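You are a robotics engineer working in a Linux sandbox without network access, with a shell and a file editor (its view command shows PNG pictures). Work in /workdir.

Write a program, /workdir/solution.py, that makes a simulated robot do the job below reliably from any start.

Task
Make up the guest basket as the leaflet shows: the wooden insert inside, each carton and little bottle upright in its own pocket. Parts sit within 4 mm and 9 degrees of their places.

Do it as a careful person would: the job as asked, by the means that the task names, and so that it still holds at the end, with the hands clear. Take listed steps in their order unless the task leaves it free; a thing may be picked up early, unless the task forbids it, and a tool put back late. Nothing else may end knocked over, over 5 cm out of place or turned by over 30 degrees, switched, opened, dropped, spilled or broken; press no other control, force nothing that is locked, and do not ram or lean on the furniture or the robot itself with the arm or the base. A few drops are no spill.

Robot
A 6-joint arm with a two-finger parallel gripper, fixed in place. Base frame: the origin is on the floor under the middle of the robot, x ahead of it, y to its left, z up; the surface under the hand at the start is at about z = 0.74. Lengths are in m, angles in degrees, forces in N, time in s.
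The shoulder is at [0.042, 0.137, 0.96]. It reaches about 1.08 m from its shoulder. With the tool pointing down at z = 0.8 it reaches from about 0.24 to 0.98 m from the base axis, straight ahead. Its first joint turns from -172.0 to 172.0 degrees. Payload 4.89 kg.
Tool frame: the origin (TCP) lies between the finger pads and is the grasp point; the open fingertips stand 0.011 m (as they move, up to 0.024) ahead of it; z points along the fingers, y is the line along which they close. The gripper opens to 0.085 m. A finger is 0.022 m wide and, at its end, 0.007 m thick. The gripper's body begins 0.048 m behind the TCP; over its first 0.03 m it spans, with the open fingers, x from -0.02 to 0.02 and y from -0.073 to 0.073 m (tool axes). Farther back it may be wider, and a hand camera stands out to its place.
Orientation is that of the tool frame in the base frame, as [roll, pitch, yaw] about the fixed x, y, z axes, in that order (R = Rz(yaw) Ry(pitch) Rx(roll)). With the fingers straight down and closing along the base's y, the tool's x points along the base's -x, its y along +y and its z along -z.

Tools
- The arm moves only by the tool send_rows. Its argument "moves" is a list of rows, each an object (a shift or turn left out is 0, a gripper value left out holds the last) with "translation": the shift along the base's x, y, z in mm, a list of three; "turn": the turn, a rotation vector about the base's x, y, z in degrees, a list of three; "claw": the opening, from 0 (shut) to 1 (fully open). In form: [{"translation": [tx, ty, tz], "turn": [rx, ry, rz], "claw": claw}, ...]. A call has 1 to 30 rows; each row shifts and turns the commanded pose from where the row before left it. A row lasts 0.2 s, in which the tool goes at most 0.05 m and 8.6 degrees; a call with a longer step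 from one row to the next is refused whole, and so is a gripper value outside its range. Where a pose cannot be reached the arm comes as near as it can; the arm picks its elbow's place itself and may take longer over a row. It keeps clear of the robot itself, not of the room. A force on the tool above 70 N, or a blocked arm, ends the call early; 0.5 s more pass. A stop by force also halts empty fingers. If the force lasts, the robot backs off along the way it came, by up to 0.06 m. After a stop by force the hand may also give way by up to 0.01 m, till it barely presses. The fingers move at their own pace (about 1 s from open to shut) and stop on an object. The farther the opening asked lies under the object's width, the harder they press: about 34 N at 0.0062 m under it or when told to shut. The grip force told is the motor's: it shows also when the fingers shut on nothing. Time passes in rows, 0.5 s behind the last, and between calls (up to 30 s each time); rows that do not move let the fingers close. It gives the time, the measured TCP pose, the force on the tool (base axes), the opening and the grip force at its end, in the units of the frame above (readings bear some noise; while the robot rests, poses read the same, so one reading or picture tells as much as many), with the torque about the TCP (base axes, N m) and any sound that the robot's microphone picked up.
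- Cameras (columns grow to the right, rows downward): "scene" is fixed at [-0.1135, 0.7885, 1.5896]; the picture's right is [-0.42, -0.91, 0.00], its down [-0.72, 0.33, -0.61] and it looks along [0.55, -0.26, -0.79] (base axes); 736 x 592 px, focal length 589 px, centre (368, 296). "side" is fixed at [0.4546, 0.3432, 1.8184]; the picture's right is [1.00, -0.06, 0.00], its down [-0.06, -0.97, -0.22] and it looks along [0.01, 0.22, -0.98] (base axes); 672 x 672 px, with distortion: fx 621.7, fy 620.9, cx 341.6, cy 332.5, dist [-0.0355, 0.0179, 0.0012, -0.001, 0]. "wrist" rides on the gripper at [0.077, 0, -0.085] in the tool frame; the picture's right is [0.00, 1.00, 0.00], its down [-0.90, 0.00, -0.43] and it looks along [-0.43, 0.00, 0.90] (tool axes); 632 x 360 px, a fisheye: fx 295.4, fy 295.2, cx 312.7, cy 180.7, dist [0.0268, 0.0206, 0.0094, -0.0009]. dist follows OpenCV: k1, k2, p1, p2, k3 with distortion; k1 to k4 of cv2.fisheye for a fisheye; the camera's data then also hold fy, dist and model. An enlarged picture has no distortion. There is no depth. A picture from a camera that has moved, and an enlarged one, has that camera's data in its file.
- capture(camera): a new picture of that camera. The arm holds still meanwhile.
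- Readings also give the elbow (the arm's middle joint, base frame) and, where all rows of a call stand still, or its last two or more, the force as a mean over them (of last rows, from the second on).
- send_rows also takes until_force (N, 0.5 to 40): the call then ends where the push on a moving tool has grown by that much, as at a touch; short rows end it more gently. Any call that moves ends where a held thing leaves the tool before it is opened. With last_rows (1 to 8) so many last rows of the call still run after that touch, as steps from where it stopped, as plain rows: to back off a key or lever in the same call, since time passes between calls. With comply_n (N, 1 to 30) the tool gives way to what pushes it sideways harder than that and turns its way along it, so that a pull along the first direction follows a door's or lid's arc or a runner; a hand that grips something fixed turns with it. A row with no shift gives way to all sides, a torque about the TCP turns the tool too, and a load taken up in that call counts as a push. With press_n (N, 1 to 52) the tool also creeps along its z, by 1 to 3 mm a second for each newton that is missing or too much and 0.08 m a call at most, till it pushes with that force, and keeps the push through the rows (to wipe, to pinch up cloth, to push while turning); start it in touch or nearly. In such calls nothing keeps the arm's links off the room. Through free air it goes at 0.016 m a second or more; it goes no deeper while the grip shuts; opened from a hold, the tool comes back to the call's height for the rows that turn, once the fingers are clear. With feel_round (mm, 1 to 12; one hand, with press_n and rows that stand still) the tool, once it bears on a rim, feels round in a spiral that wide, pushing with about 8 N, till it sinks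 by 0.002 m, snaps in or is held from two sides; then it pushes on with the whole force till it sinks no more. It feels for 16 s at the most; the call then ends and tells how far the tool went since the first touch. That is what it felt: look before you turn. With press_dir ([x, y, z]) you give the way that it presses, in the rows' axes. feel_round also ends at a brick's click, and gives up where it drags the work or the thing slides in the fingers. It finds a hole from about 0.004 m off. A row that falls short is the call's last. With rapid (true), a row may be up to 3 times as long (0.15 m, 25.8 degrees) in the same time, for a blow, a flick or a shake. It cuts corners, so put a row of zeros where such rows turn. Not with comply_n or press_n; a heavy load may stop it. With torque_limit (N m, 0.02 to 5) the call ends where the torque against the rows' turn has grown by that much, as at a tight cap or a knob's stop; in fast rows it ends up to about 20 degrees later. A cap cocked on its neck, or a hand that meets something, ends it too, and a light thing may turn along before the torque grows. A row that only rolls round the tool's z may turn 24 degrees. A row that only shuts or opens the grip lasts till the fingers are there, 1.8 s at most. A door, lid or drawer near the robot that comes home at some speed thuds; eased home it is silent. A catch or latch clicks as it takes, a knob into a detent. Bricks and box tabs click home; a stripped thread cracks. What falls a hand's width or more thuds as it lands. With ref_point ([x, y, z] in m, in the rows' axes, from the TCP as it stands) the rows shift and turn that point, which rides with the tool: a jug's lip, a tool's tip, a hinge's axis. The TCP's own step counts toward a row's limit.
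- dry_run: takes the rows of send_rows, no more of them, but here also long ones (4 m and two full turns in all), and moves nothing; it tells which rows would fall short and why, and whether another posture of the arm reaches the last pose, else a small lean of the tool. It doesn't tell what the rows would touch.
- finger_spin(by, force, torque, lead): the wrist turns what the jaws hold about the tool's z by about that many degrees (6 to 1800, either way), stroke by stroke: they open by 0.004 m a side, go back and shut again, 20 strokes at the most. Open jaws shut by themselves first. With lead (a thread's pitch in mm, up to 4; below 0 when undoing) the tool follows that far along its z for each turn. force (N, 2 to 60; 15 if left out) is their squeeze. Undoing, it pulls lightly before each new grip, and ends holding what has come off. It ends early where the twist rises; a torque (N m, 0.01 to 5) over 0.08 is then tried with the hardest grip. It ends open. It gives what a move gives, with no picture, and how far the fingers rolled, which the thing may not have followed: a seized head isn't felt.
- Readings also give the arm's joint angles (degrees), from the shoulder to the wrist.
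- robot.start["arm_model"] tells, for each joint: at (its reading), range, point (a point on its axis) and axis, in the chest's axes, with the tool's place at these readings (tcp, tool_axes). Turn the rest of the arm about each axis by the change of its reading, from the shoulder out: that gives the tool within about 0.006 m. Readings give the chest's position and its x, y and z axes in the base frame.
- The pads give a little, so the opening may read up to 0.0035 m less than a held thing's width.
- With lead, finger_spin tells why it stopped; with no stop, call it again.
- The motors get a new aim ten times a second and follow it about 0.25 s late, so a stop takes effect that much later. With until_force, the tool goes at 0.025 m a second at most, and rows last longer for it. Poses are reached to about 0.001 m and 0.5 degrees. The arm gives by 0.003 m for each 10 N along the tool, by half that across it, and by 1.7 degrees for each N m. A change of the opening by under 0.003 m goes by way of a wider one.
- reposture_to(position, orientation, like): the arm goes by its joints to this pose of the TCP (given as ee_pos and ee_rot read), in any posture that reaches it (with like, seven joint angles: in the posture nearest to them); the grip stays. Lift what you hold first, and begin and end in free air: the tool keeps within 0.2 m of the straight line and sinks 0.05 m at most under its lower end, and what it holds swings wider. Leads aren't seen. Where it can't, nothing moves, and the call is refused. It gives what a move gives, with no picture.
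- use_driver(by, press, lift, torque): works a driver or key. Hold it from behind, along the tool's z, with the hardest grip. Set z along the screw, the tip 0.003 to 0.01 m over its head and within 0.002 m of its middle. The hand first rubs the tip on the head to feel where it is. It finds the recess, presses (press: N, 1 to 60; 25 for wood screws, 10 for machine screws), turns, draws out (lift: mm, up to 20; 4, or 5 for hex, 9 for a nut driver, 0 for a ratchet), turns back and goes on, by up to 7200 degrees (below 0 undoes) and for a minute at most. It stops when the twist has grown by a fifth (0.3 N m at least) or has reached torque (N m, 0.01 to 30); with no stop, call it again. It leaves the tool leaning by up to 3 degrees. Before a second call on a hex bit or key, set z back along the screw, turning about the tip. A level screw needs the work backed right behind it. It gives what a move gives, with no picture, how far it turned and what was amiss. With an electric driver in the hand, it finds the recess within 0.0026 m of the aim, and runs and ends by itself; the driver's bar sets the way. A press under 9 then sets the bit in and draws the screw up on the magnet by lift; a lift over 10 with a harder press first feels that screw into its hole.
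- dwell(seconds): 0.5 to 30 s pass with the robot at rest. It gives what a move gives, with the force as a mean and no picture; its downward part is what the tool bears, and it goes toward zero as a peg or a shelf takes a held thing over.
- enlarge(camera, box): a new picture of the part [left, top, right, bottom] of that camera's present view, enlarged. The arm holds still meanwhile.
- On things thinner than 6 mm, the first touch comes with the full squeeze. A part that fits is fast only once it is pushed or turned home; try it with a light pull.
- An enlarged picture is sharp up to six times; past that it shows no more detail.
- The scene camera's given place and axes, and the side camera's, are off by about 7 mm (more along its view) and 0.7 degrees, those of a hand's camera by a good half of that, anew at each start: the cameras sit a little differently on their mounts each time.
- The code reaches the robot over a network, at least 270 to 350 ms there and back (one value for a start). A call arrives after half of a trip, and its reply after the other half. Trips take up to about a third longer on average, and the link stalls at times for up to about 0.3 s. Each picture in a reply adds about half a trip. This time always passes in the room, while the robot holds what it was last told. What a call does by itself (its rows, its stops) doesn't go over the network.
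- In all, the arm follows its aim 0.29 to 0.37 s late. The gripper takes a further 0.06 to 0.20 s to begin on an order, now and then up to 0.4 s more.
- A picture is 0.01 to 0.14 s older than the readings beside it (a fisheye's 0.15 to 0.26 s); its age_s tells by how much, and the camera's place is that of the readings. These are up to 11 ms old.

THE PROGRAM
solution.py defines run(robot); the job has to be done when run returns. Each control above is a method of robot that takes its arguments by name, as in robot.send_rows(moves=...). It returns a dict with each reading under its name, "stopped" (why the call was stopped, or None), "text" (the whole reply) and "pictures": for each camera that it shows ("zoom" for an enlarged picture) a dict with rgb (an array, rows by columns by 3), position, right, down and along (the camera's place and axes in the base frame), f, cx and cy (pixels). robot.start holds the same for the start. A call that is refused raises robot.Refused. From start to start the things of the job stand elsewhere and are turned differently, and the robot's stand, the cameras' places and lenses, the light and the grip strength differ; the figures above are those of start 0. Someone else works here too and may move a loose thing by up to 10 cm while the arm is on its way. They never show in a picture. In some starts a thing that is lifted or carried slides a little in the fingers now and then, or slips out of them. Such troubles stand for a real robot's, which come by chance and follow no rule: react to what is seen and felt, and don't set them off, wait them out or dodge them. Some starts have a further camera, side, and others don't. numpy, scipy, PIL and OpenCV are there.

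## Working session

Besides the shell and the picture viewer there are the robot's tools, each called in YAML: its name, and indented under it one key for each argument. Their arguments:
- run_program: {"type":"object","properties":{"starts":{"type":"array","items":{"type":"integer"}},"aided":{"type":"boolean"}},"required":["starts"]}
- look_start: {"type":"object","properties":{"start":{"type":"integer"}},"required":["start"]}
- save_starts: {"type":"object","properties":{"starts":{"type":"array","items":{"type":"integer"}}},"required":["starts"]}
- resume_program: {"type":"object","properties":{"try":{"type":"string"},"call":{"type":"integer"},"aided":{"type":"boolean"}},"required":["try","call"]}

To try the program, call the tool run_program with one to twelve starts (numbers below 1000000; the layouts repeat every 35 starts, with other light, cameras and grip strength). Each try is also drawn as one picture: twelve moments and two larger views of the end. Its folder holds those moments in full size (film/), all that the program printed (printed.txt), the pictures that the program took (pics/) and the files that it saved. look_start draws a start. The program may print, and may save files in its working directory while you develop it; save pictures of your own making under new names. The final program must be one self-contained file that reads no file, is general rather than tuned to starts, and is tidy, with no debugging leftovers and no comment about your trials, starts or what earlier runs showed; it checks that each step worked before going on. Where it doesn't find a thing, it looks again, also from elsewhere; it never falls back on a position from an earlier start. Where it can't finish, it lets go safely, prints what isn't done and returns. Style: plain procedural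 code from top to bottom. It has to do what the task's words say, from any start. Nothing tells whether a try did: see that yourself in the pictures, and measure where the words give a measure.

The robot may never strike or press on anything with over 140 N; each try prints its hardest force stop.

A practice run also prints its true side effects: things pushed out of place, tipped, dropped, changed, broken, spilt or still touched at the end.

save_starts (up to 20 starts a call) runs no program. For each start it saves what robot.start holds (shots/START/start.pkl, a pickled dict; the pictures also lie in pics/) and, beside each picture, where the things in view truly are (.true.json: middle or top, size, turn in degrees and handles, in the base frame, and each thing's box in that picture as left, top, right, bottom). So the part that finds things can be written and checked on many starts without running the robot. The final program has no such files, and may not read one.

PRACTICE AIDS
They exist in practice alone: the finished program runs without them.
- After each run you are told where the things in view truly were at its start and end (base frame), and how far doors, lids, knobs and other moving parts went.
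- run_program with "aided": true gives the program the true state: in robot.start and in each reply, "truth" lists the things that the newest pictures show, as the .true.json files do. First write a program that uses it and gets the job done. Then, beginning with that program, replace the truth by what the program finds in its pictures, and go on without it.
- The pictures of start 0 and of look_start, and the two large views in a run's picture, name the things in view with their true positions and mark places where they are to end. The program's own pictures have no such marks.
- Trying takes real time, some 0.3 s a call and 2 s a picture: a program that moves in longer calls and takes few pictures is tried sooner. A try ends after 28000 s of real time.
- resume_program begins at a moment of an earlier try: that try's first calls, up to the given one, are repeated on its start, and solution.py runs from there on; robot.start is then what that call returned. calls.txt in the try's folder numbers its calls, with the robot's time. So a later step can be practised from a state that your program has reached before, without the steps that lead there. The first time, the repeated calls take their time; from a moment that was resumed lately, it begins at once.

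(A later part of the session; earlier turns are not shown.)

```bash
cd /workdir && ls -la . src dev tmp | head -120 && cat src/a_model.py
```

```text
.:
total 100
drwxr-xr-x 10 agent agent  4096 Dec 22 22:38 .
drwxr-xr-x 22 root  root   4096 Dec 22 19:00 ..
drwxr-xr-x  2 agent agent  4096 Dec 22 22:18 dev
drwxr-xr-x  3 agent agent  4096 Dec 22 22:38 old
drwxr-xr-x  2 agent agent  4096 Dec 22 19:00 pics
drwxr-xr-x 31 agent agent  4096 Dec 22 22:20 runs
drwxr-xr-x 37 agent agent  4096 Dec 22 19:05 shots
-rw-r--r--  1 agent agent 59598 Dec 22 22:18 solution.py
drwxr-xr-x  2 agent agent  4096 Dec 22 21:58 src
drwxr-xr-x  3 agent agent  4096 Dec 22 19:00 start0
drwxr-xr-x  2 agent agent  4096 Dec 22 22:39 tmp

dev:
total 32
drwxr-xr-x  2 agent agent 4096 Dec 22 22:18 .
drwxr-xr-x 10 agent agent 4096 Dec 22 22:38 ..
-rw-r--r--  1 agent agent 4534 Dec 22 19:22 base.py
-rw-r--r--  1 agent agent 3408 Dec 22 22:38 data.py
-rw-r--r--  1 agent agent 1418 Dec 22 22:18 scene_log.py
-rw-r--r--  1 agent agent 4082 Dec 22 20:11 stub.py
-rw-r--r--  1 agent agent 1864 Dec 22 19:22 t1.py

src:
total 84
drwxr-xr-x  2 agent agent  4096 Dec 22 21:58 .
drwxr-xr-x 10 agent agent  4096 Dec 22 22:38 ..
-rw-r--r--  1 agent agent 11899 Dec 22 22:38 a_model.py
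-rw-r--r--  1 agent agent  4306 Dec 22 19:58 b_motion.py
-rw-r--r--  1 agent agent  6976 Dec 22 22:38 c2_looks.py
-rw-r--r--  1 agent agent  5507 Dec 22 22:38 c3_fit.py
-rw-r--r--  1 agent agent 14233 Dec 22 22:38 c4_find.py
-rw-r--r--  1 agent agent  5747 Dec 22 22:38 c_camera.py
-rw-r--r--  1 agent agent  7298 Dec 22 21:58 d_plan.py
-rw-r--r--  1 agent agent  5177 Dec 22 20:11 f_task.py

tmp:
total 6308
drwxr-xr-x  2 agent agent   4096 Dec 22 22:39 .
drwxr-xr-x 10 agent agent   4096 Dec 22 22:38 ..
-rw-r--r--  1 agent agent 232320 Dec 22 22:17 a.jpg
-rw-r--r--  1 agent agent    571 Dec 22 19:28 aim.py
-rw-r--r--  1 agent agent 469576 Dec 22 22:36 b.jpg
-rw-r--r--  1 agent agent    926 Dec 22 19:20 ba.py
-rw-r--r--  1 agent agent   2327 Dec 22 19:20 ba2.py
-rw-r--r--  1 agent agent   3002 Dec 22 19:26 ba3.py
-rw-r--r--  1 agent agent    320 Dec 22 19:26 cal0.npy
-rw-r--r--  1 agent agent   1038 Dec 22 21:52 cal1.py
-rw-r--r--  1 agent agent   1787 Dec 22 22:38 cal2.py
-rw-r--r--  1 agent agent   1725 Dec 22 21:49 col0.py
-rw-r--r--  1 agent agent   1680 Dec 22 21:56 col1.py
-rw-r--r--  1 agent agent 194113 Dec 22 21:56 cols.pkl
-rw-r--r--  1 agent agent   5325 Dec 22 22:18 f_old.py
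-rw-r--r--  1 agent agent   1278 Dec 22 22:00 find1.py
-rw-r--r--  1 agent agent    862 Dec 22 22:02 find2.py
-rw-r--r--  1 agent agent   1013 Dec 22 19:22 grip.py
-rw-r--r--  1 agent agent  47586 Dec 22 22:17 h1.pkl
-rw-r--r--  1 agent agent  55872 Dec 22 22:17 h2.pkl
-rw-r--r--  1 agent agent   1214 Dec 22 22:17 hand1.py
-rw-r--r--  1 agent agent    740 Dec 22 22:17 hand2.py
-rw-r--r--  1 agent agent   1768 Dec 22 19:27 m1.py
-rw-r--r--  1 agent agent   7405 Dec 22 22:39 m2.pkl
-rw-r--r--  1 agent agent   1058 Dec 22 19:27 m2.py
-rw-r--r--  1 agent agent    643 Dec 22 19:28 m3.py
-rw-r--r--  1 agent agent 586121 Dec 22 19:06 m_scene_0.jpg
-rw-r--r--  1 agent agent 587006 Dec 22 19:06 m_scene_1.jpg
-rw-r--r--  1 agent agent 536707 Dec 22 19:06 m_scene_2.jpg
-rw-r--r--  1 agent agent 473338 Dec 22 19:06 m_side_0.jpg
-rw-r--r--  1 agent agent 501865 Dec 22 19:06 m_side_1.jpg
-rw-r--r--  1 agent agent 466829 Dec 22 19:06 m_side_2.jpg
-rw-r--r--  1 agent agent 391739 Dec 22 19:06 m_wrist_0.jpg
-rw-r--r--  1 agent agent 384682 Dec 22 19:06 m_wrist_1.jpg
-rw-r--r--  1 agent agent 376130 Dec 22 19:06 m_wrist_2.jpg
-rw-r--r--  1 agent agent    794 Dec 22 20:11 masktest.py
-rw-r--r--  1 agent agent    705 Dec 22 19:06 mont.py
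-rw-r--r--  1 agent agent   2548 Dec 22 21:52 mounts.pkl
-rw-r--r--  1 agent agent   1203 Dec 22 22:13 mouth.py
-rw-r--r--  1 agent agent    734 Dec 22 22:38 o1.txt
-rw-r--r--  1 agent agent   1699 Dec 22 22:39 o2.txt
-rw-r--r--  1 agent agent  17071 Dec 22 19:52 p1.txt
-rw-r--r--  1 agent agent  16845 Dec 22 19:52 p2.txt
-rw-r--r--  1 agent agent   1953 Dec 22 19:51 plantest.py
-rw-r--r--  1 agent agent    772 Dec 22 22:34 route1.py
-rw-r--r--  1 agent agent   2327 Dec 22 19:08 stat.py
-rw-r--r--  1 agent agent    593 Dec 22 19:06 survey.py
-rw-r--r--  1 agent agent  48121 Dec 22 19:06 survey.txt
-rw-r--r--  1 agent agent 484362 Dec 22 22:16 t1.pkl
-rw-r--r--  1 agent agent 394243 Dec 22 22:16 t2.pkl
-rw-r--r--  1 agent agent    567 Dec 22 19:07 tile.py
-rw-r--r--  1 agent agent   1473 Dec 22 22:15 track1.py
-rw-r--r--  1 agent agent    822 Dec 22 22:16 track2.py
-rw-r--r--  1 agent agent   1572 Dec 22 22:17 track3.py
-rw-r--r--  1 agent agent    618 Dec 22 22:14 wb.py
"""Make up the guest basket: the insert, then the bottles, the small cartons and the long cartons.

Lengths are in mm and angles in degrees. A pose is a 4 x 4 matrix in the base frame. Each thing has
its origin in the middle of its foot, z up along it and x along its width.
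"""
from functools import lru_cache
from itertools import permutations, product

import cv2
import numpy as np
from scipy.spatial.transform import Rotation

TABLE = 740.0
CARRY = TABLE + 102.0  # nothing that stands on the table reaches this high, the leaflet aside

BOTTLES = {"shampoo": "green", "conditioner": "pink", "bath gel": "orange", "lotion": "white"}
CARTONS = {"soap": ("cream", 53.7, 17.8, 51.8), "shower cap": ("blue", 53.7, 17.8, 71.8),
           "dental kit": ("teal", 35.7, 16.8, 191.7), "comb": ("red", 30.7, 15.8, 191.7)}
POCKETS = {"shampoo": (-47, -24), "conditioner": (-16, -48), "bath gel": (16, -48), "lotion": (47, -24),
           "soap": (-41, 12), "shower cap": (41, 12), "dental kit": (-22.5, 48), "comb": (20.5, 48)}
STEPS = [["insert"], ["shampoo", "conditioner", "bath gel", "lotion"], ["soap", "shower cap"],
         ["dental kit", "comb"]]
BAND = 9.7  # height of a carton's coloured end
INSERT_TOP, POCKET_FLOOR, BASKET_FLOOR = 26.0, 4.0, 5.0
LEAFLET_SLOPE = 60.0

world = {}  # the pose of each thing whose place is known
state = {}  # the robot, its last readings, what it holds and its camera's calibration


# ---------------------------------------------------------------- poses

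def frame(at=(0, 0, 0), turn=(0, 0, 0)):
    pose = np.eye(4)
    pose[:3, :3] = cv2.Rodrigues(np.radians(np.asarray(turn, float)))[0]
    pose[:3, 3] = at
    return pose


def inverse(pose):
    back = np.eye(4)
    back[:3, :3] = pose[:3, :3].T
    back[:3, 3] = -pose[:3, :3].T @ pose[:3, 3]
    return back


def moved(pose, points):
    return np.asarray(points, float) @ pose[:3, :3].T + pose[:3, 3]


def shifted(pose, by):
    pose = pose.copy()
    pose[:3, 3] += by
    return pose


def raised(pose, by):
    return shifted(pose, (0, 0, by))


def turn_between(a, b):
    return Rotation.from_matrix(b[:3, :3] @ a[:3, :3].T).as_rotvec(degrees=True)


def between(a, b, part):
    pose = frame(turn=turn_between(a, b) * part) @ a
    pose[:3, 3] = a[:3, 3] + (b[:3, 3] - a[:3, 3]) * part
    return pose


def size(vector):
    return float(np.linalg.norm(vector))


def unit(vectors):
    return vectors / (np.linalg.norm(vectors, axis=-1, keepdims=True) + 1e-12)


def wrapped(angle, period=360.0):
    return (angle + period / 2) % period - period / 2


def heading(vector):
    return float(np.degrees(np.arctan2(vector[1], vector[0])))


def lean(a, b=np.eye(4)):
    """The angle between the z axes of two poses."""
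    return float(np.degrees(np.arccos(np.clip(a[:3, 2] @ b[:3, 2], -1, 1))))


# ---------------------------------------------------------------- the arm

AXIS = np.array([60.0, 0.0, 960.0])
UPPER_ARM, FOREARM, OFFSET, WRIST, HAND = 425.0, 392.0, 134.0, 100.0, 242.0
LOWEST = np.array([-165, -90, 13, -60, 15, -170])
HIGHEST = np.array([165, 108, 150, 265, 165, 170])
DOWN = frame(turn=(0, 180, 0))


def joints(tool):
    """The six joint angles for a pose of the tool, with the elbow up; None if it is out of range."""
    z = tool[:3, 2]
    wrist = tool[:3, 3] - HAND * z - AXIS
    span = np.hypot(wrist[0], wrist[1])
    if span < 2 * OFFSET:
        return None
    swing = np.arctan2(wrist[1], wrist[0]) - np.arcsin(OFFSET / span)
    out = np.array([np.cos(swing), np.sin(swing), 0])
    pitch = np.arctan2(-z @ out, -z[2])
    a, b = wrist @ out - WRIST * np.cos(pitch), wrist[2] + WRIST * np.sin(pitch)
    cosine = (a * a + b * b - UPPER_ARM ** 2 - FOREARM ** 2) / (2 * UPPER_ARM * FOREARM)
    if abs(cosine) > 1:
        return None
    elbow = np.arccos(cosine)
    shoulder = np.arctan2(a, b) - np.arctan2(FOREARM * np.sin(elbow), UPPER_ARM + FOREARM * cosine)
    back = np.array([0, 0, np.sin(pitch)]) - out * np.cos(pitch)
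    roll = np.arctan2(-back @ tool[:3, 1], back @ tool[:3, 0])
    side = np.arccos(np.clip(z[1] * out[0] - z[0] * out[1], -1, 1))
    return np.degrees([swing, shoulder, elbow, shoulder + elbow - pitch, side, roll])


def reachable(tool, slack=0.0):
    angles = joints(tool)
    return angles is not None and (angles > LOWEST - slack).all() and (angles < HIGHEST + slack).all()


def arm_frames(angles):
    """The poses of the elbow, the two wrist housings and the tool."""
    elbow = frame(AXIS, (0, 0, angles[0])) @ frame(turn=(0, angles[1], 0)) @ frame((0, 0, UPPER_ARM))
    first = elbow @ frame(turn=(0, angles[2], 0)) @ frame((0, 0, FOREARM), (0, -angles[3], 0))
    second = first @ frame((0, OFFSET, 0), (90 - angles[4], 0, 0))
    return elbow, first, second, second @ frame((WRIST, 0, -HAND)) @ DOWN @ frame(turn=(0, 0, angles[5]))


# ---------------------------------------------------------------- shapes

def is_long(name):
    return name in CARTONS and CARTONS[name][3] > 100


def block(x, y, z, kind="box"):
    ends = np.array([x, y, z], float)
    return kind, frame(ends.mean(axis=1)), np.abs(ends[:, 1] - ends[:, 0]) / 2


def rod(radius, z, y=0.0):
    return block((-radius, radius), (y - radius, y + radius), z, "rod")


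@lru_cache(None)
def solids(name):
    """The room that a thing takes up."""
    if name in BOTTLES:
        return [rod(12.1, (0, 55))]
    if name in CARTONS:
        _, width, depth, height = CARTONS[name]
        return [block((-width / 2, width / 2), (-depth / 2, depth / 2), (0, height))]
    if name == "insert":
        return [rod(79, (0, INSERT_TOP)), rod(9.5, (INSERT_TOP, 66), 12)]
    if name == "basket":
        handles = [("rod", frame((107.2 * s, 4.5 * s, 82), (0, 0, -8.2)) @ frame(turn=(90, 0, 0)), np.array([7, 7, 36.9]))
                   for s in (-1, 1)]
        return [("bowl", frame(), np.array([[0, 0], [86, 0], [96, 25], [104.5, 58]]))] + handles
    board = frame(turn=(LEAFLET_SLOPE, 0, 0)) @ frame((0, 152, -2))
    stand = [block((-210, 210), (y, 193), (0, y * 1.7)) for y in (40, 80, 120)]
    return [("box", board, np.array([210.0, 152, 3]))] + stand


@lru_cache(None)
def obstacles(name):
    """A thing's solids, with the room under its overhangs, which can't be reached from above."""
    if name != "basket":
        return solids(name)
    handles = [("box", frame((107 * s, 4.5 * s, 44.5), (0, 0, -8)), np.array([8.0, 45, 44.5])) for s in (-1, 1)]
    return [("bowl", frame(), np.vstack([solids(name)[0][2], (104.5, 0)]))] + handles


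def fingertip(opening):
    """How far the fingertips stand ahead of the TCP."""
    return float(np.sqrt(57.0 ** 2 - (opening / 2 - 5.5) ** 2) - 32.5)


def hand_solids(opening, tip):
    """The fingers first, then the rest of the hand, in the tool frame."""
    half = opening / 2
    parts = []
    for x, y, z in [((-11, 11), (half, half + 7), (tip - 38, tip)),
                    ((-7.5, 7.5), (half + 7, half + 13.5), (tip - 42, tip - 6)),
                    ((-16, 16), (half, half + 33), (tip - 58, tip - 41)),
                    ((-18, 18), (min(half, 10), half / 2 + 52), (-65, tip - 58)),
                    ((-15, 15), (30, half / 5 + 66), (-97, -65))]:
        parts += [block(x, y, z), block(x, (-y[0], -y[1]), z)]
    return parts + [block((-20, 20), (-40, 40), (-105, -48)), rod(39, (-215, -100)),
                    block((-56, -30), (-17, 17), (-124, -81)), block((38, 70), (-10, 10), (-128, -100)),
                    ("box", frame((83, 0, -97), (0, -25.5, 0)), np.array([13.0, 14, 13]))]


def distance(solid, points):
    """How far points lie outside a solid, given in the solid's thing's frame."""
    kind, pose, half = solid
    local = (points - pose[:3, 3]) @ pose[:3, :3]
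    if kind == "bowl":
        section = np.stack([np.hypot(local[:, 0], local[:, 1]), local[:, 2]], axis=1)
        gaps = []
        for a, b in zip(half, half[1:]):
            along = np.clip((section - a) @ (b - a) / ((b - a) @ (b - a)), 0, 1)
            gaps.append(np.linalg.norm(section - a - along[:, None] * (b - a), axis=1))
        return np.min(gaps, axis=0) - BASKET_FLOOR
    over = np.abs(local) - half
    if kind == "rod":
        over = np.stack([np.hypot(local[:, 0], local[:, 1]) - half[0], over[:, 2]], axis=1)
    return np.linalg.norm(np.maximum(over, 0), axis=1) + np.minimum(over.max(axis=1), 0)


def depth_outside(name, pose, points):
    local = moved(inverse(pose), points)
    return np.min([distance(solid, local) for solid in solids(name)], axis=0)


def skin(solid, spacing):
    """Points on the surface of a box or rod, with their normals."""
    kind, pose, half = solid
    grids = [np.linspace(-h, h, int(2 * h / spacing) + 2) for h in half]
    points, normals = [], []
    for axis in range(3) if kind == "box" else [2]:
        for sign in (-1, 1):
            face = np.stack(np.meshgrid(*[[sign * half[axis]] if k == axis else grids[k] for k in range(3)]), -1)
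            face = face.reshape(-1, 3)
            if kind == "rod":
                face = face[np.hypot(face[:, 0], face[:, 1]) < half[0]]
            points.append(face)
            normals.append(np.tile(np.eye(3)[axis] * sign, (len(face), 1)))
    if kind == "rod":
        ring = circle(int(2 * np.pi * half[0] / spacing) + 4)
        points += [ring * half[0] + (0, 0, z) for z in grids[2]]
        normals += [ring] * len(grids[2])
    return moved(pose, np.vstack(points)), np.vstack(normals) @ pose[:3, :3].T


def circle(count):
    angles = (np.arange(count) + 0.5) * 2 * np.pi / count
    return np.stack([np.cos(angles), np.sin(angles), 0 * angles], axis=1)


@lru_cache(None)
def hull(name):
    return np.vstack([skin(solid, 9 if name == "insert" else 6)[0] for solid in solids(name)])


@lru_cache(None)
def hand_hull(opening, width):
    """Points on the hand as it closes from the opening to the width, each with a margin of its own."""
    points, margins = [], []
    for index, solid in enumerate(hand_solids(opening, fingertip(width))):
        points.append(skin(solid, 5 if index < 4 else 13)[0])
        margins.append(np.full(len(points[-1]), 0.0 if index < 4 else 2.0 if index < 6 else 5.0))
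    return np.vstack(points), np.concatenate(margins)


def middle(name, pose):
    kind, centre, half = solids(name)[0]
    return moved(pose, centre[:3, 3])


@lru_cache(None)
def extent(name):
    """The radius of a ball round a thing's middle that holds it."""
    kind, centre, half = solids(name)[0]
    return {"basket": 150.0, "insert": 82.0, "leaflet": 290.0}.get(name, size(half[1:] if kind == "rod" else half))


def gap_to(name, pose, points, margins=0.0):
    """The least distance of points, less their margins, to a thing; 20 if it is more."""
    away = points - middle(name, pose)
    near = np.einsum("ij,ij->i", away, away) < (extent(name) + 20 + margins) ** 2
    if not near.any():
        return 20.0
    local = moved(inverse(pose), points[near])
    margins = np.broadcast_to(margins, len(points))[near]
    return min([20.0] + [float((distance(solid, local) - margins).min()) for solid in obstacles(name)])


def gap(points, margins=0.0, skip=()):
    return min([20.0] + [gap_to(name, pose, points, margins) for name, pose in world.items() if name not in skip])


def arm_points(tool):
    """Points along the middle of the arm."""
    elbow, first, second, _ = arm_frames(joints(tool))
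    return np.vstack([moved(first, [(0, y, 0) for y in (-25, 25, 75)]),
                      moved(second, [(x, 0, 0) for x in (-25, 25, 60)] + [(WRIST, 0, z) for z in (-25, 25)]),
                      np.linspace(first[:3, 3], elbow[:3, 3], 8)[1:]])


def robot_points(tool, opening, width):
    """Points on the hand and the arm, with their margins."""
    (points, margins), links = hand_hull(round(opening), round(width)), arm_points(tool)
    return np.vstack([moved(tool, points), links]), np.concatenate([margins, np.full(len(links), 60.0)])
```

```bash
cd /workdir && cat src/b_motion.py src/c_camera.py
```

```text
# ---------------------------------------------------------------- moving

def read(reply):
    state["tool"] = frame(np.array(reply["ee_pos"]) * 1000,
                          Rotation.from_euler("xyz", reply["ee_rot"], degrees=True).as_rotvec(degrees=True))
    state["opening"] = reply["opening"] * 1000
    state["force"] = np.array(reply["force"])
    state["squeeze"] = reply["grasp_force"]
    return reply["stopped"]


def paced(leg, step):
    """Poses along a leg, one for each row, easing in and out."""
    efforts = [max(size(b[:3, 3] - a[:3, 3]) / step, size(turn_between(a, b)) / min(7.5, step / 2))
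               for a, b in zip(leg, leg[1:])]
    marks = np.concatenate([[0], np.cumsum(efforts)]) + np.arange(len(leg)) * 1e-9
    count = 1
    while True:
        speeds = np.minimum(1, 0.4 * np.minimum(np.arange(count) + 1, count - np.arange(count)))
        if speeds.sum() >= marks[-1]:
            break
        count += 1
    spots = np.interp(np.cumsum(speeds) / speeds.sum() * marks[-1], marks, np.arange(len(leg)))
    return [between(leg[min(int(s), len(leg) - 2)], leg[min(int(s), len(leg) - 2) + 1],
                    s - min(int(s), len(leg) - 2)) for s in spots]


def follow(legs, step=44.0, opening=None, **options):
    """Go along the legs, each a list of poses. Gives the reason if the arm was stopped."""
    poses = [state["tool"]]
    for leg in legs:
        poses += paced([poses[-1]] + list(leg), step)
    rows = [{"translation": (b[:3, 3] - a[:3, 3]).tolist(), "turn": turn_between(a, b).tolist()}
            for a, b in zip(poses, poses[1:])]
    if opening is not None:
        rows[0]["claw"] = opening / 85
    if not options:
        rows.append({"translation": [0, 0, 0]})
    for first in range(0, len(rows), 30):
        stopped = read(state["robot"].send_rows(moves=rows[first:first + 30], **options))
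        if stopped:
            return stopped
    return None


def settle(target, point=(0, 0, 0), within=0.45):
    """Bring the tool to a nearby pose, till a point that rides with it is closely in place."""
    for _ in range(4):
        off = size(moved(state["tool"], point) - moved(target, point))
        if off < within and size(turn_between(state["tool"], target)) < 0.4:
            break
        if follow([[target]], step=20):
            break


def feel(target, force, step=5.0):
    """Go straight to a pose, stopping at a touch. True if nothing was touched."""
    return not follow([[target]], step=step, until_force=force)


def set_fingers(opening):
    read(state["robot"].send_rows(moves=[{"claw": float(np.clip(opening / 85, 0, 1))}]))


def moving_points(tool):
    """Points on the robot and on what it holds."""
    points, margins = robot_points(tool, state["opening"], state["opening"])
    if not state["held"]:
        return points, margins
    load = moved(tool @ state["grip"], hull(state["held"]))
    return np.vstack([points, load]), np.concatenate([margins, np.zeros(len(load))])


def underside(tool):
    points, margins = moving_points(tool)
    return float((points[:, 2] - margins).min())


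def route(target):
    """Up, across and down to a pose, as low as is clear; None if there is no such way."""
    start, end = joints(state["tool"]), joints(target)
    if start is None or end is None:
        return None
    count = int(max(np.abs(end - start).max() / 5, size(target[:3, 3] - state["tool"][:3, 3]) / 20)) + 2
    for lift in (0, 30, 60, 115, 170, 230, 300):
        way = []
        for part in np.linspace(0, 1, count):
            pose = arm_frames(start + (end - start) * part)[3]
            pose = raised(pose, max(0, CARRY + lift - underside(pose)))
            if not reachable(pose, slack=4) or gap(*moving_points(pose)) < 8:
                break
            way.append(pose)
        else:
            return [way[:1], way[1:], [target]]
    return None


def travel(target, opening=None):
    """Go to a pose over everything on the table. True if the tool got there."""
    legs = route(target)
    if legs is None:
        return False
    ends = [state["tool"]] + [leg[-1] for leg in legs]
    legs = [leg for leg, a, b in zip(legs, ends, ends[1:]) if len(leg) > 1 or size(b[:3, 3] - a[:3, 3]) > 0.5]
    return not follow(legs or [[target]], 36 if state["held"] else 44, opening)


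# ---------------------------------------------------------------- the cameras

MOUNT = frame((77, 0, -84.5), (0, -25.5, 0)) @ frame(turn=(0, 0, 90))  # the hand's camera, as built
MOUNT_DOUBTS = {"wrist": np.diag([4, 4, 4, 0.4, 0.4, 0.4]), "scene": np.diag([10, 10, 15, 0.8, 0.8, 0.8])}


def given_pose(picture):
    pose = frame(np.array(picture["position"]) * 1000)
    pose[:3, :3] = Rotation.from_matrix(np.stack([picture[axis] for axis in ("right", "down", "along")], 1)).as_matrix()
    return pose


def enlarged(source, centre, half):
    rows, columns = state["robot"].start["pictures"][source]["rgb"].shape[:2]
    half = int(min(half, rows // 2))
    x, y = (int(value) for value in np.clip(centre, half, (columns - half, rows - half)))
    reply = state["robot"].enlarge(camera=source, box=[x - half, y - half, x + half, y + half])
    return make_view(source, reply["pictures"]["zoom"])


def wrist_view():
    rows, columns = state["robot"].start["pictures"]["wrist"]["rgb"].shape[:2]
    return enlarged("wrist", (columns / 2, rows / 2), rows)


def scene_view(points=None):
    """The scene camera's picture: all of it, or enlarged round these points."""
    if points is None:
        return make_view("scene", state["robot"].capture(camera="scene")["pictures"]["scene"])
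    whole = state["robot"].start["pictures"]["scene"]
    lens = {"f": whole["f"], "centre": np.array([whole["cx"], whole["cy"]])}
    pixels = pixels_of(lens, moved(inverse(state["mounts"]["scene"]), points))
    return enlarged("scene", (pixels.min(axis=0) + pixels.max(axis=0)) / 2, max(62, np.ptp(pixels, axis=0).max() / 2 + 15))


def make_view(source, picture):
    view = {"source": source, "tool": state["tool"], "held": state["held"], "f": picture["f"],
            "centre": np.array([picture["cx"], picture["cy"]]) - 0.5, "tones": tones(source, picture["rgb"]),
            "soft": cv2.GaussianBlur(picture["rgb"].astype(np.float32), (0, 0), 0.7)}
    view["clear"] = clear_of_robot(view, picture["rgb"].shape[:2])
    return view


def camera(view):
    mount = state["mounts"][view["source"]]
    return view["tool"] @ mount if view["source"] == "wrist" else mount


def pixels_of(view, local):
    return local[..., :2] / np.maximum(local[..., 2:], 5.0) * view["f"] + view["centre"]


def project(view, points):
    return pixels_of(view, moved(inverse(camera(view)), points))


def clear_of_robot(view, shape):
    """The part of a picture that the robot doesn't cover."""
    mask = np.ones(shape, np.uint8)
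    parts = [moved(view["tool"], skin(solid, 8)[0]) for solid in hand_solids(state["opening"], fingertip(state["opening"]))]
    if view["source"] == "wrist":
        parts = parts[:11]
    elif joints(view["tool"]) is not None:
        ring = 65 * circle(16) @ camera(view)[:3, :3].T
        parts += [centre + ring for centre in arm_points(view["tool"])]
    for points in parts:
        local = moved(inverse(camera(view)), points)
        if (local[:, 2] > 20).any():
            cv2.fillConvexPoly(mask, cv2.convexHull(np.round(pixels_of(view, local[local[:, 2] > 20])).astype(np.int32)), 0)
    mask[[0, -1]] = mask[:, [0, -1]] = 0
    return cv2.erode(mask, np.ones((7, 7), np.uint8))


def lookup(image, pixels):
    rows, columns = image.shape[:2]
    spots = np.round(pixels).astype(int)
    return image[np.clip(spots[..., 1], 0, rows - 1), np.clip(spots[..., 0], 0, columns - 1)]


def in_sight(view, points, skip=()):
    """Which points lie in the picture with nothing known in front of them."""
    seen = lookup(view["clear"], project(view, points)) > 0
    things = dict(world, **({view["held"]: view["tool"] @ state["grip"]} if view["held"] else {}))
    ways = unit(camera(view)[:3, 3] - points)
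    for name, pose in things.items():
        passing = np.linalg.norm(np.cross(middle(name, pose) - points, ways), axis=1) < extent(name)
        tested = np.flatnonzero(seen & passing)
        if name in skip or not len(tested):
            continue
        rays = points[tested, None] + ways[tested, None] * np.arange(2, 260, 5.0)[:, None]
        seen[tested] = depth_outside(name, pose, rays.reshape(-1, 3)).reshape(len(tested), -1).min(axis=1) > -0.3
    return seen


def aimed(point, azimuth, elevation, range_=0.0, roll=0.0):
    """The tool's pose that has the hand's camera look at a point, from the given direction and range."""
    eye = frame(point, (0, 0, azimuth)) @ frame(turn=(0, elevation - 90, 0)) @ frame((0, 0, range_))
    return eye @ DOWN @ frame(turn=(0, 0, 90 + roll)) @ inverse(MOUNT)


def look(points, range_, earlier=()):
    """The earlier views and one more, from a clear place unlike theirs that shows most of these points."""
    centre, now = points.mean(axis=0), joints(state["tool"])
    trial = {"source": "wrist", "tool": state["tool"], "held": None, "f": 110.0, "centre": np.array([75.0, 75.0])}
    trial["clear"] = clear_of_robot(trial, (150, 150))
    options = []
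    for turn, elevation, farther in product(range(-150, 151, 30), (82, 68, 54), (0, 1)):
        tool = aimed(centre, heading(centre - AXIS) + turn, elevation, range_ + 90 * farther)
        if not reachable(tool) or underside(tool) < TABLE + 25 or gap(*moving_points(tool)) < 15:
            continue
        alike = sum(max(0, 1 - size(turn_between(tool, view["tool"])) / 70) for view in earlier)
        hidden = 1 - in_sight(dict(trial, tool=tool), points).mean()
        effort = np.abs(joints(tool) - now).max() / 400 + abs(joints(tool)[5]) / 900
        options.append((2 * hidden + alike + effort + abs(elevation - 68) / 200 + farther / 2, len(options), tool))
    for _, _, tool in sorted(options)[:8]:
        if travel(tool):
            return [*earlier, wrist_view()]
    return list(earlier)
```

```bash
cd /workdir && cat src/c2_looks.py src/c3_fit.py
```

```text
# ---------------------------------------------------------------- what things look like

# Each colour as logarithms against the table's white: its range of brightness, its palest and its
# deepest tint (red over green, green over blue), and how far a tint may stray from those.
COLOURS = {
    "white": (-1.0, 0.5, 0.0, 0.0, 0.04, 0.09, 0.05), "cream": (-0.7, 0.2, 0.035, 0.13, 0.06, 0.22, 0.035),
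    "dark": (-4.0, -1.15, 0.0, -0.02, 0.24, 0.31, 0.09), "black": (-4.0, -0.8, 0.0, -0.02, 0.07, 0.1, 0.07),
    "blue": (-1.8, -0.2, -0.2, -0.25, -0.4, -0.5, 0.12), "teal": (-2.0, -0.3, -0.35, 0.0, -0.9, 0.03, 0.12),
    "red": (-1.9, -0.3, 0.55, 0.12, 0.9, 0.28, 0.1), "green": (-2.4, -0.5, -0.09, 0.35, -0.16, 1.2, 0.12),
    "pink": (-2.1, -0.2, 0.3, -0.08, 0.6, -0.09, 0.1), "orange": (-2.2, -0.3, 0.3, 0.5, 0.44, 1.4, 0.06),
    "wood": (-1.4, -0.3, 0.15, 0.17, 0.21, 0.33, 0.05), "cane": (-1.6, -0.2, 0.17, 0.42, 0.28, 1.0, 0.07),
    "handle": (-1.2, -0.1, 0.12, 0.32, 0.18, 0.52, 0.05), "print": (-4.0, -0.55, 0.0, 0.0, 0.2, 0.3, 0.2)}
DOTS = {"green": (-26.35, -13.4, -64.65, -32.9), "pink": (-9.3, -28.0, -22.95, -68.9),
        "orange": (9.3, -28.0, 22.95, -68.9), "white": (26.35, -13.4, 64.65, -32.9)}
DRAWINGS = [(-150, 193, 30), (-50, 193, 30), (50, 193, 30), (149, 193, 30), (-27, 58, 36), (125, 65, 52)]


def tones(source, rgb):
    """Each pixel's brightness and tint against the table's white."""
    logs = np.log(cv2.GaussianBlur(rgb.astype(np.float32), (0, 0), 0.8) + 6)
    found = np.dstack([logs.mean(axis=2), logs[..., 0] - logs[..., 1], logs[..., 1] - logs[..., 2]])
    dimmest = logs.min(axis=2)
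    low, high = np.percentile(dimmest, (88, 97))
    white = np.median(found[(dimmest >= low) & (dimmest <= high)], axis=0)
    state["casts"][source].append(white[1:])
    return found - np.float32([white[0], *np.median(state["casts"][source], axis=0)])


def likeness(view, colour):
    """How well each pixel goes with a colour, from 0 to 1."""
    if colour not in view:
        low, high, *tints, stray = COLOURS[colour]
        light, tint = view["tones"][..., 0], view["tones"][..., 1:] - np.float32(tints[:2])
        deeper = np.float32(tints[2:]) - np.float32(tints[:2])
        tint -= np.clip(tint @ deeper / (deeper @ deeper), 0, 1)[..., None] * deeper
        off = (tint ** 2).sum(axis=2) / stray ** 2 + (light - np.clip(light, low, high)) ** 2 / 0.3 ** 2
        view[colour] = (1 / (1 + off ** 2)).astype(np.float16)
    return view[colour]


@lru_cache(None)
def painted(name):
    """A thing as boxes and rods, each with its colour; the one that tells it apart comes first."""
    if name in BOTTLES:
        parts = [(rod(12.0, (0.7, 40.3)), BOTTLES[name]), (rod(11.5, (40.3, 54.3)), "black")]
        return parts[::-1] if BOTTLES[name] == "white" else parts
    if name in CARTONS:
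        colour, width, depth, height = CARTONS[name]
        section = (-width / 2, width / 2), (-depth / 2, depth / 2)
        return [(block(*section, (height - BAND, height)), colour), (block(*section, (0, height - BAND)), "dark")]
    if name == "insert":
        return [(rod(79, (0, INSERT_TOP)), "wood")]
    if name == "basket":
        return [(handle, "handle") for handle in solids(name)[1:]]
    return [(solids(name)[0], "white")]


def edge(points, face, beyond, outward, along):
    """Rows for points on an edge, which shows where its face is seen and the face beyond it is not."""
    return np.stack(np.broadcast_arrays(points, face, beyond, outward, along), axis=-2).reshape(-1, 5, 3)


def crease(points, face, beyond):
    face, beyond = np.broadcast_arrays(face, beyond)
    return edge(points, face, beyond, unit(face + beyond), unit(np.cross(face, beyond)))


def stripe(points, face, outward):
    return edge(points, face, -np.asarray(face), outward, np.cross(face, outward))


def flanks(centres, first, second, radius, facets):
    """The edges of a round bar, as those of one with many facets."""
    def normal(angles):
        return first[:, None] * np.cos(angles)[:, None] + second[:, None] * np.sin(angles)[:, None]

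    angles, half = np.arange(facets) * 2 * np.pi / facets, np.pi / facets
    points = centres[:, None] + radius * normal(angles)
    return np.vstack([crease(points, normal(angles + s), normal(angles - s)) for s in (-half, half)])


def spaced(half, spacing):
    count = max(2, round(2 * half / spacing))
    return ((np.arange(count) + 0.5) / count * 2 - 1)[:, None] * half


def edges_of(solid, spacing, facets):
    kind, pose, half = solid
    x, y, z = axes = np.eye(3)
    rows = []
    if kind == "box":
        for i, j, k in permutations(range(3)):
            for face, beyond in product((axes[i], -axes[i]), (axes[j], -axes[j])):
                rows.append(crease((face + beyond) * half + spaced(half[k], spacing) * axes[k], face, beyond))
    else:
        ring = circle(max(10, round(2 * np.pi * half[0] / spacing)))
        for end in (z, -z):
            rows += [crease(ring * half[0] + end * half, *pair) for pair in ((end, ring), (ring, end))]
        rows.append(flanks(spaced(half[2], spacing) * z, x[None], y[None], half[0], facets))
    rows = np.vstack(rows) @ pose[:3, :3].T
    rows[:, 0] += pose[:3, 3]
    return rows


@lru_cache(None)
def edges(name, fine):
    """All of a thing's edges, as (colour on their inner side, rows)."""
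    spacing = (2.5 if fine else 7) * max(1, extent(name) / 60) ** 0.6
    facets, up, found = 32 if fine else 8, np.array([0, 0, 1.0]), []
    for solid, colour in painted(name):
        rows = edges_of(solid, spacing, facets)
        for other, _ in painted(name):
            if other is not solid:
                rows = rows[distance(other, rows[:, 0] + rows[:, 1] - rows[:, 2]) > 0]
                joined = distance(other, rows[:, 0] - rows[:, 1] + rows[:, 2]) < 0
                rows[joined, 0] -= rows[joined, 1] * np.maximum(distance(other, rows[joined, 0]), 0)[:, None]
                rows[joined] = stripe(rows[joined, 0], rows[joined, 1], rows[joined, 2])
        found.append((colour, rows))
    ring = circle(16 if fine else 4)
    if name == "insert":
        for colour, (x, y, outer_x, outer_y) in DOTS.items():
            found.append((colour, np.vstack([stripe(ring * 5.5 + (x, y, INSERT_TOP), up, ring),
                                             stripe(ring * 4.5 + (outer_x, outer_y, INSERT_TOP), up, ring)])))
    if name == "basket":
        ring = circle(120 if fine else 32)
        rows = flanks(ring * 104.5 + 58 * up, ring, up[None], 5.5, facets // 2 + 4)
        found = [("handle", np.vstack([rows for _, rows in found])),
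                 ("cane", rows[np.hypot(rows[:, 0, 0], rows[:, 0, 1]) > 106])]
    if name == "leaflet":
        board, ring = frame(turn=(LEAFLET_SLOPE, 0, 0))[:3, :3], circle(8)
        rows = [stripe(ring * radius + (x, y, 1), up, ring) for x, y, radius in DRAWINGS]
        found = found if fine else [("print", np.vstack(rows) @ board.T)] + found
    return found


# ---------------------------------------------------------------- fitting a thing's edges to pictures

def dots(a, b):
    return np.einsum("...i,...i->...", a, b)


def grazing(rows):
    """The sine of the angle under which a flat face is too thin and too glossy to show its colour."""
    return 0.2 * (dots(rows[:, 1], rows[:, 2]) < 0.1)


def sampled(image, pixels):
    return cv2.remap(image, pixels.astype(np.float32), None, cv2.INTER_LINEAR, borderMode=cv2.BORDER_REPLICATE)


def edges_seen(name, pose, view, reach):
    """For each point of a thing's edges that should show, the likeliest edges in the picture near it."""
    groups = edges(name, True)
    rows = np.vstack([rows for _, rows in groups]) @ pose[:3, :3].T
    group = np.concatenate([np.full(len(rows), index) for index, (_, rows) in enumerate(groups)])
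    rows[:, 0] += pose[:3, 3]
    sight = unit(camera(view)[:3, 3] - rows[:, 0])
    used = (dots(sight, rows[:, 1]) > grazing(rows) / 2) & (dots(sight, rows[:, 2]) <= grazing(rows) / 2)
    used &= (np.abs(dots(sight, rows[:, 3])) < 0.97) & (np.abs(dots(sight, rows[:, 4])) < 0.96)
    outline = used.sum()
    used[used] = in_sight(view, rows[used, 0], skip=(name,))
    if used.sum() < 4:
        return None
    points, outward, along, group = rows[used, 0], rows[used, 3], rows[used, 4], group[used]
    pixels = project(view, points)
    along = unit(project(view, points + 0.1 * along) - pixels)
    across = along[:, ::-1] * (1, -1)
    across *= np.sign(dots(across, project(view, points + 0.1 * outward) - pixels))[:, None]
    local = moved(inverse(camera(view)), points)
    scale = view["f"] / local[:, 2]

    steps = np.arange(-1, 2 * int(min(34, reach * np.median(scale) + 5)) + 2)
    steps = steps - steps.mean()
    lines = pixels[:, None] + across[:, None] * steps[:, None]
    profile = sum(sampled(view["soft"], lines + along[:, None] * side) for side in (-1.5, 0, 1.5)) / 3
    slope = np.linalg.norm(profile[:, 2:] - profile[:, :-2], axis=2)
    before, here, after = slope[:, :-2], slope[:, 1:-1], slope[:, 2:]
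    offsets = steps[2:-2] + np.clip((after - before) / (2 * (2 * here - before - after) + 1e-6), -0.5, 0.5)
    contrast = here / (np.linalg.norm(profile[:, 2:-2], axis=2) + 30)
    inside, outside = np.zeros((2, *here.shape))
    for index, (colour, _) in enumerate(groups):
        mine = group == index
        inside[mine] = lookup(likeness(view, colour), lines[mine, 2:-2] - 2.5 * across[mine, None])
        outside[mine] = lookup(likeness(view, colour), lines[mine, 2:-2] + 2.5 * across[mine, None])
    weights = (here > before) & (here >= after) & (lookup(view["clear"], lines[:, 2:-2]) > 0)
    weights = weights * contrast ** 2 / (contrast ** 2 + 0.07 ** 2) * (0.12 + 0.88 * inside) * (1 - 0.65 * outside)
    best = np.argsort(-weights, axis=1)[:, :4]
    rate = np.c_[across, -dots(across, local[:, :2]) / local[:, 2]] * scale[:, None]
    return {"points": points, "local": local, "rate": rate, "world rate": rate @ camera(view)[:3, :3].T,
            "scale": scale, "share": [len(points) / outline], "offsets": np.take_along_axis(offsets, best, 1),
            "weights": np.take_along_axis(weights, best, 1)}


def fit(name, pose, views, pivot, spread, reach, calibrating=False):
    """Move a thing till its edges lie on those in the pictures. Gives the pose and the edges found there.

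    The spread tells how far it may be off, along and about the pivot's axes. When calibrating, the
    one camera that took the pictures moves on its mount as well, within the doubt that is left about its place.
    """
    doubt, total = np.diag([*spread, *np.zeros(6)]), np.zeros(12)
    source = views[0]["source"]
    if calibrating:
        doubt[6:, 6:] = state["doubts"][source]
    normal = np.eye(12)
    for blur in (reach, reach / 2, reach / 4, 0.3, 0):
        seen = [found for found in (edges_seen(name, pose, view, 2 * blur) for view in views) if found]
        seen = {key: np.concatenate([found[key] for found in seen]) for key in seen[0]} if seen else None
        if not seen or not blur:
            break
        rate, arm = seen["world rate"] @ pivot[:3, :3], moved(inverse(pivot), seen["points"])
        slopes = np.c_[rate, np.radians(np.cross(arm, rate)),
                       -seen["rate"], -np.radians(np.cross(seen["local"], seen["rate"]))] @ doubt
        step = np.zeros(12)
        for width in np.geomspace(blur, blur / 2, 6):
            sigma = np.hypot(width * seen["scale"], 0.7)[:, None]
            odds = seen["weights"] * np.exp(-((seen["offsets"] - (slopes @ step)[:, None]) / sigma) ** 2 / 2)
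            odds /= (odds.sum(axis=1, keepdims=True) + 0.06) * 3 * sigma ** 2
            normal = (slopes * odds.sum(axis=1)[:, None]).T @ slopes + np.eye(12)
            step = np.linalg.solve(normal, slopes.T @ (odds * seen["offsets"]).sum(axis=1) - total)
        total += step
        step = doubt @ step
        pose = pivot @ frame(step[:3], step[3:6]) @ inverse(pivot) @ pose
        state["mounts"][source] = state["mounts"][source] @ frame(step[6:9], step[9:])
    if calibrating:
        state["doubts"][source] = doubt[6:, 6:] @ np.linalg.cholesky(np.linalg.inv(normal)[6:, 6:])
    return pose, seen


def support(seen):
    """The share of a thing's edges that the pictures bear out."""
    if seen is None:
        return 0.0
    near = np.abs(seen["offsets"]) < 1 + 0.5 * seen["scale"][:, None]
    return float(np.minimum((seen["weights"] * near).max(axis=1) / 0.3, 1).mean())
```

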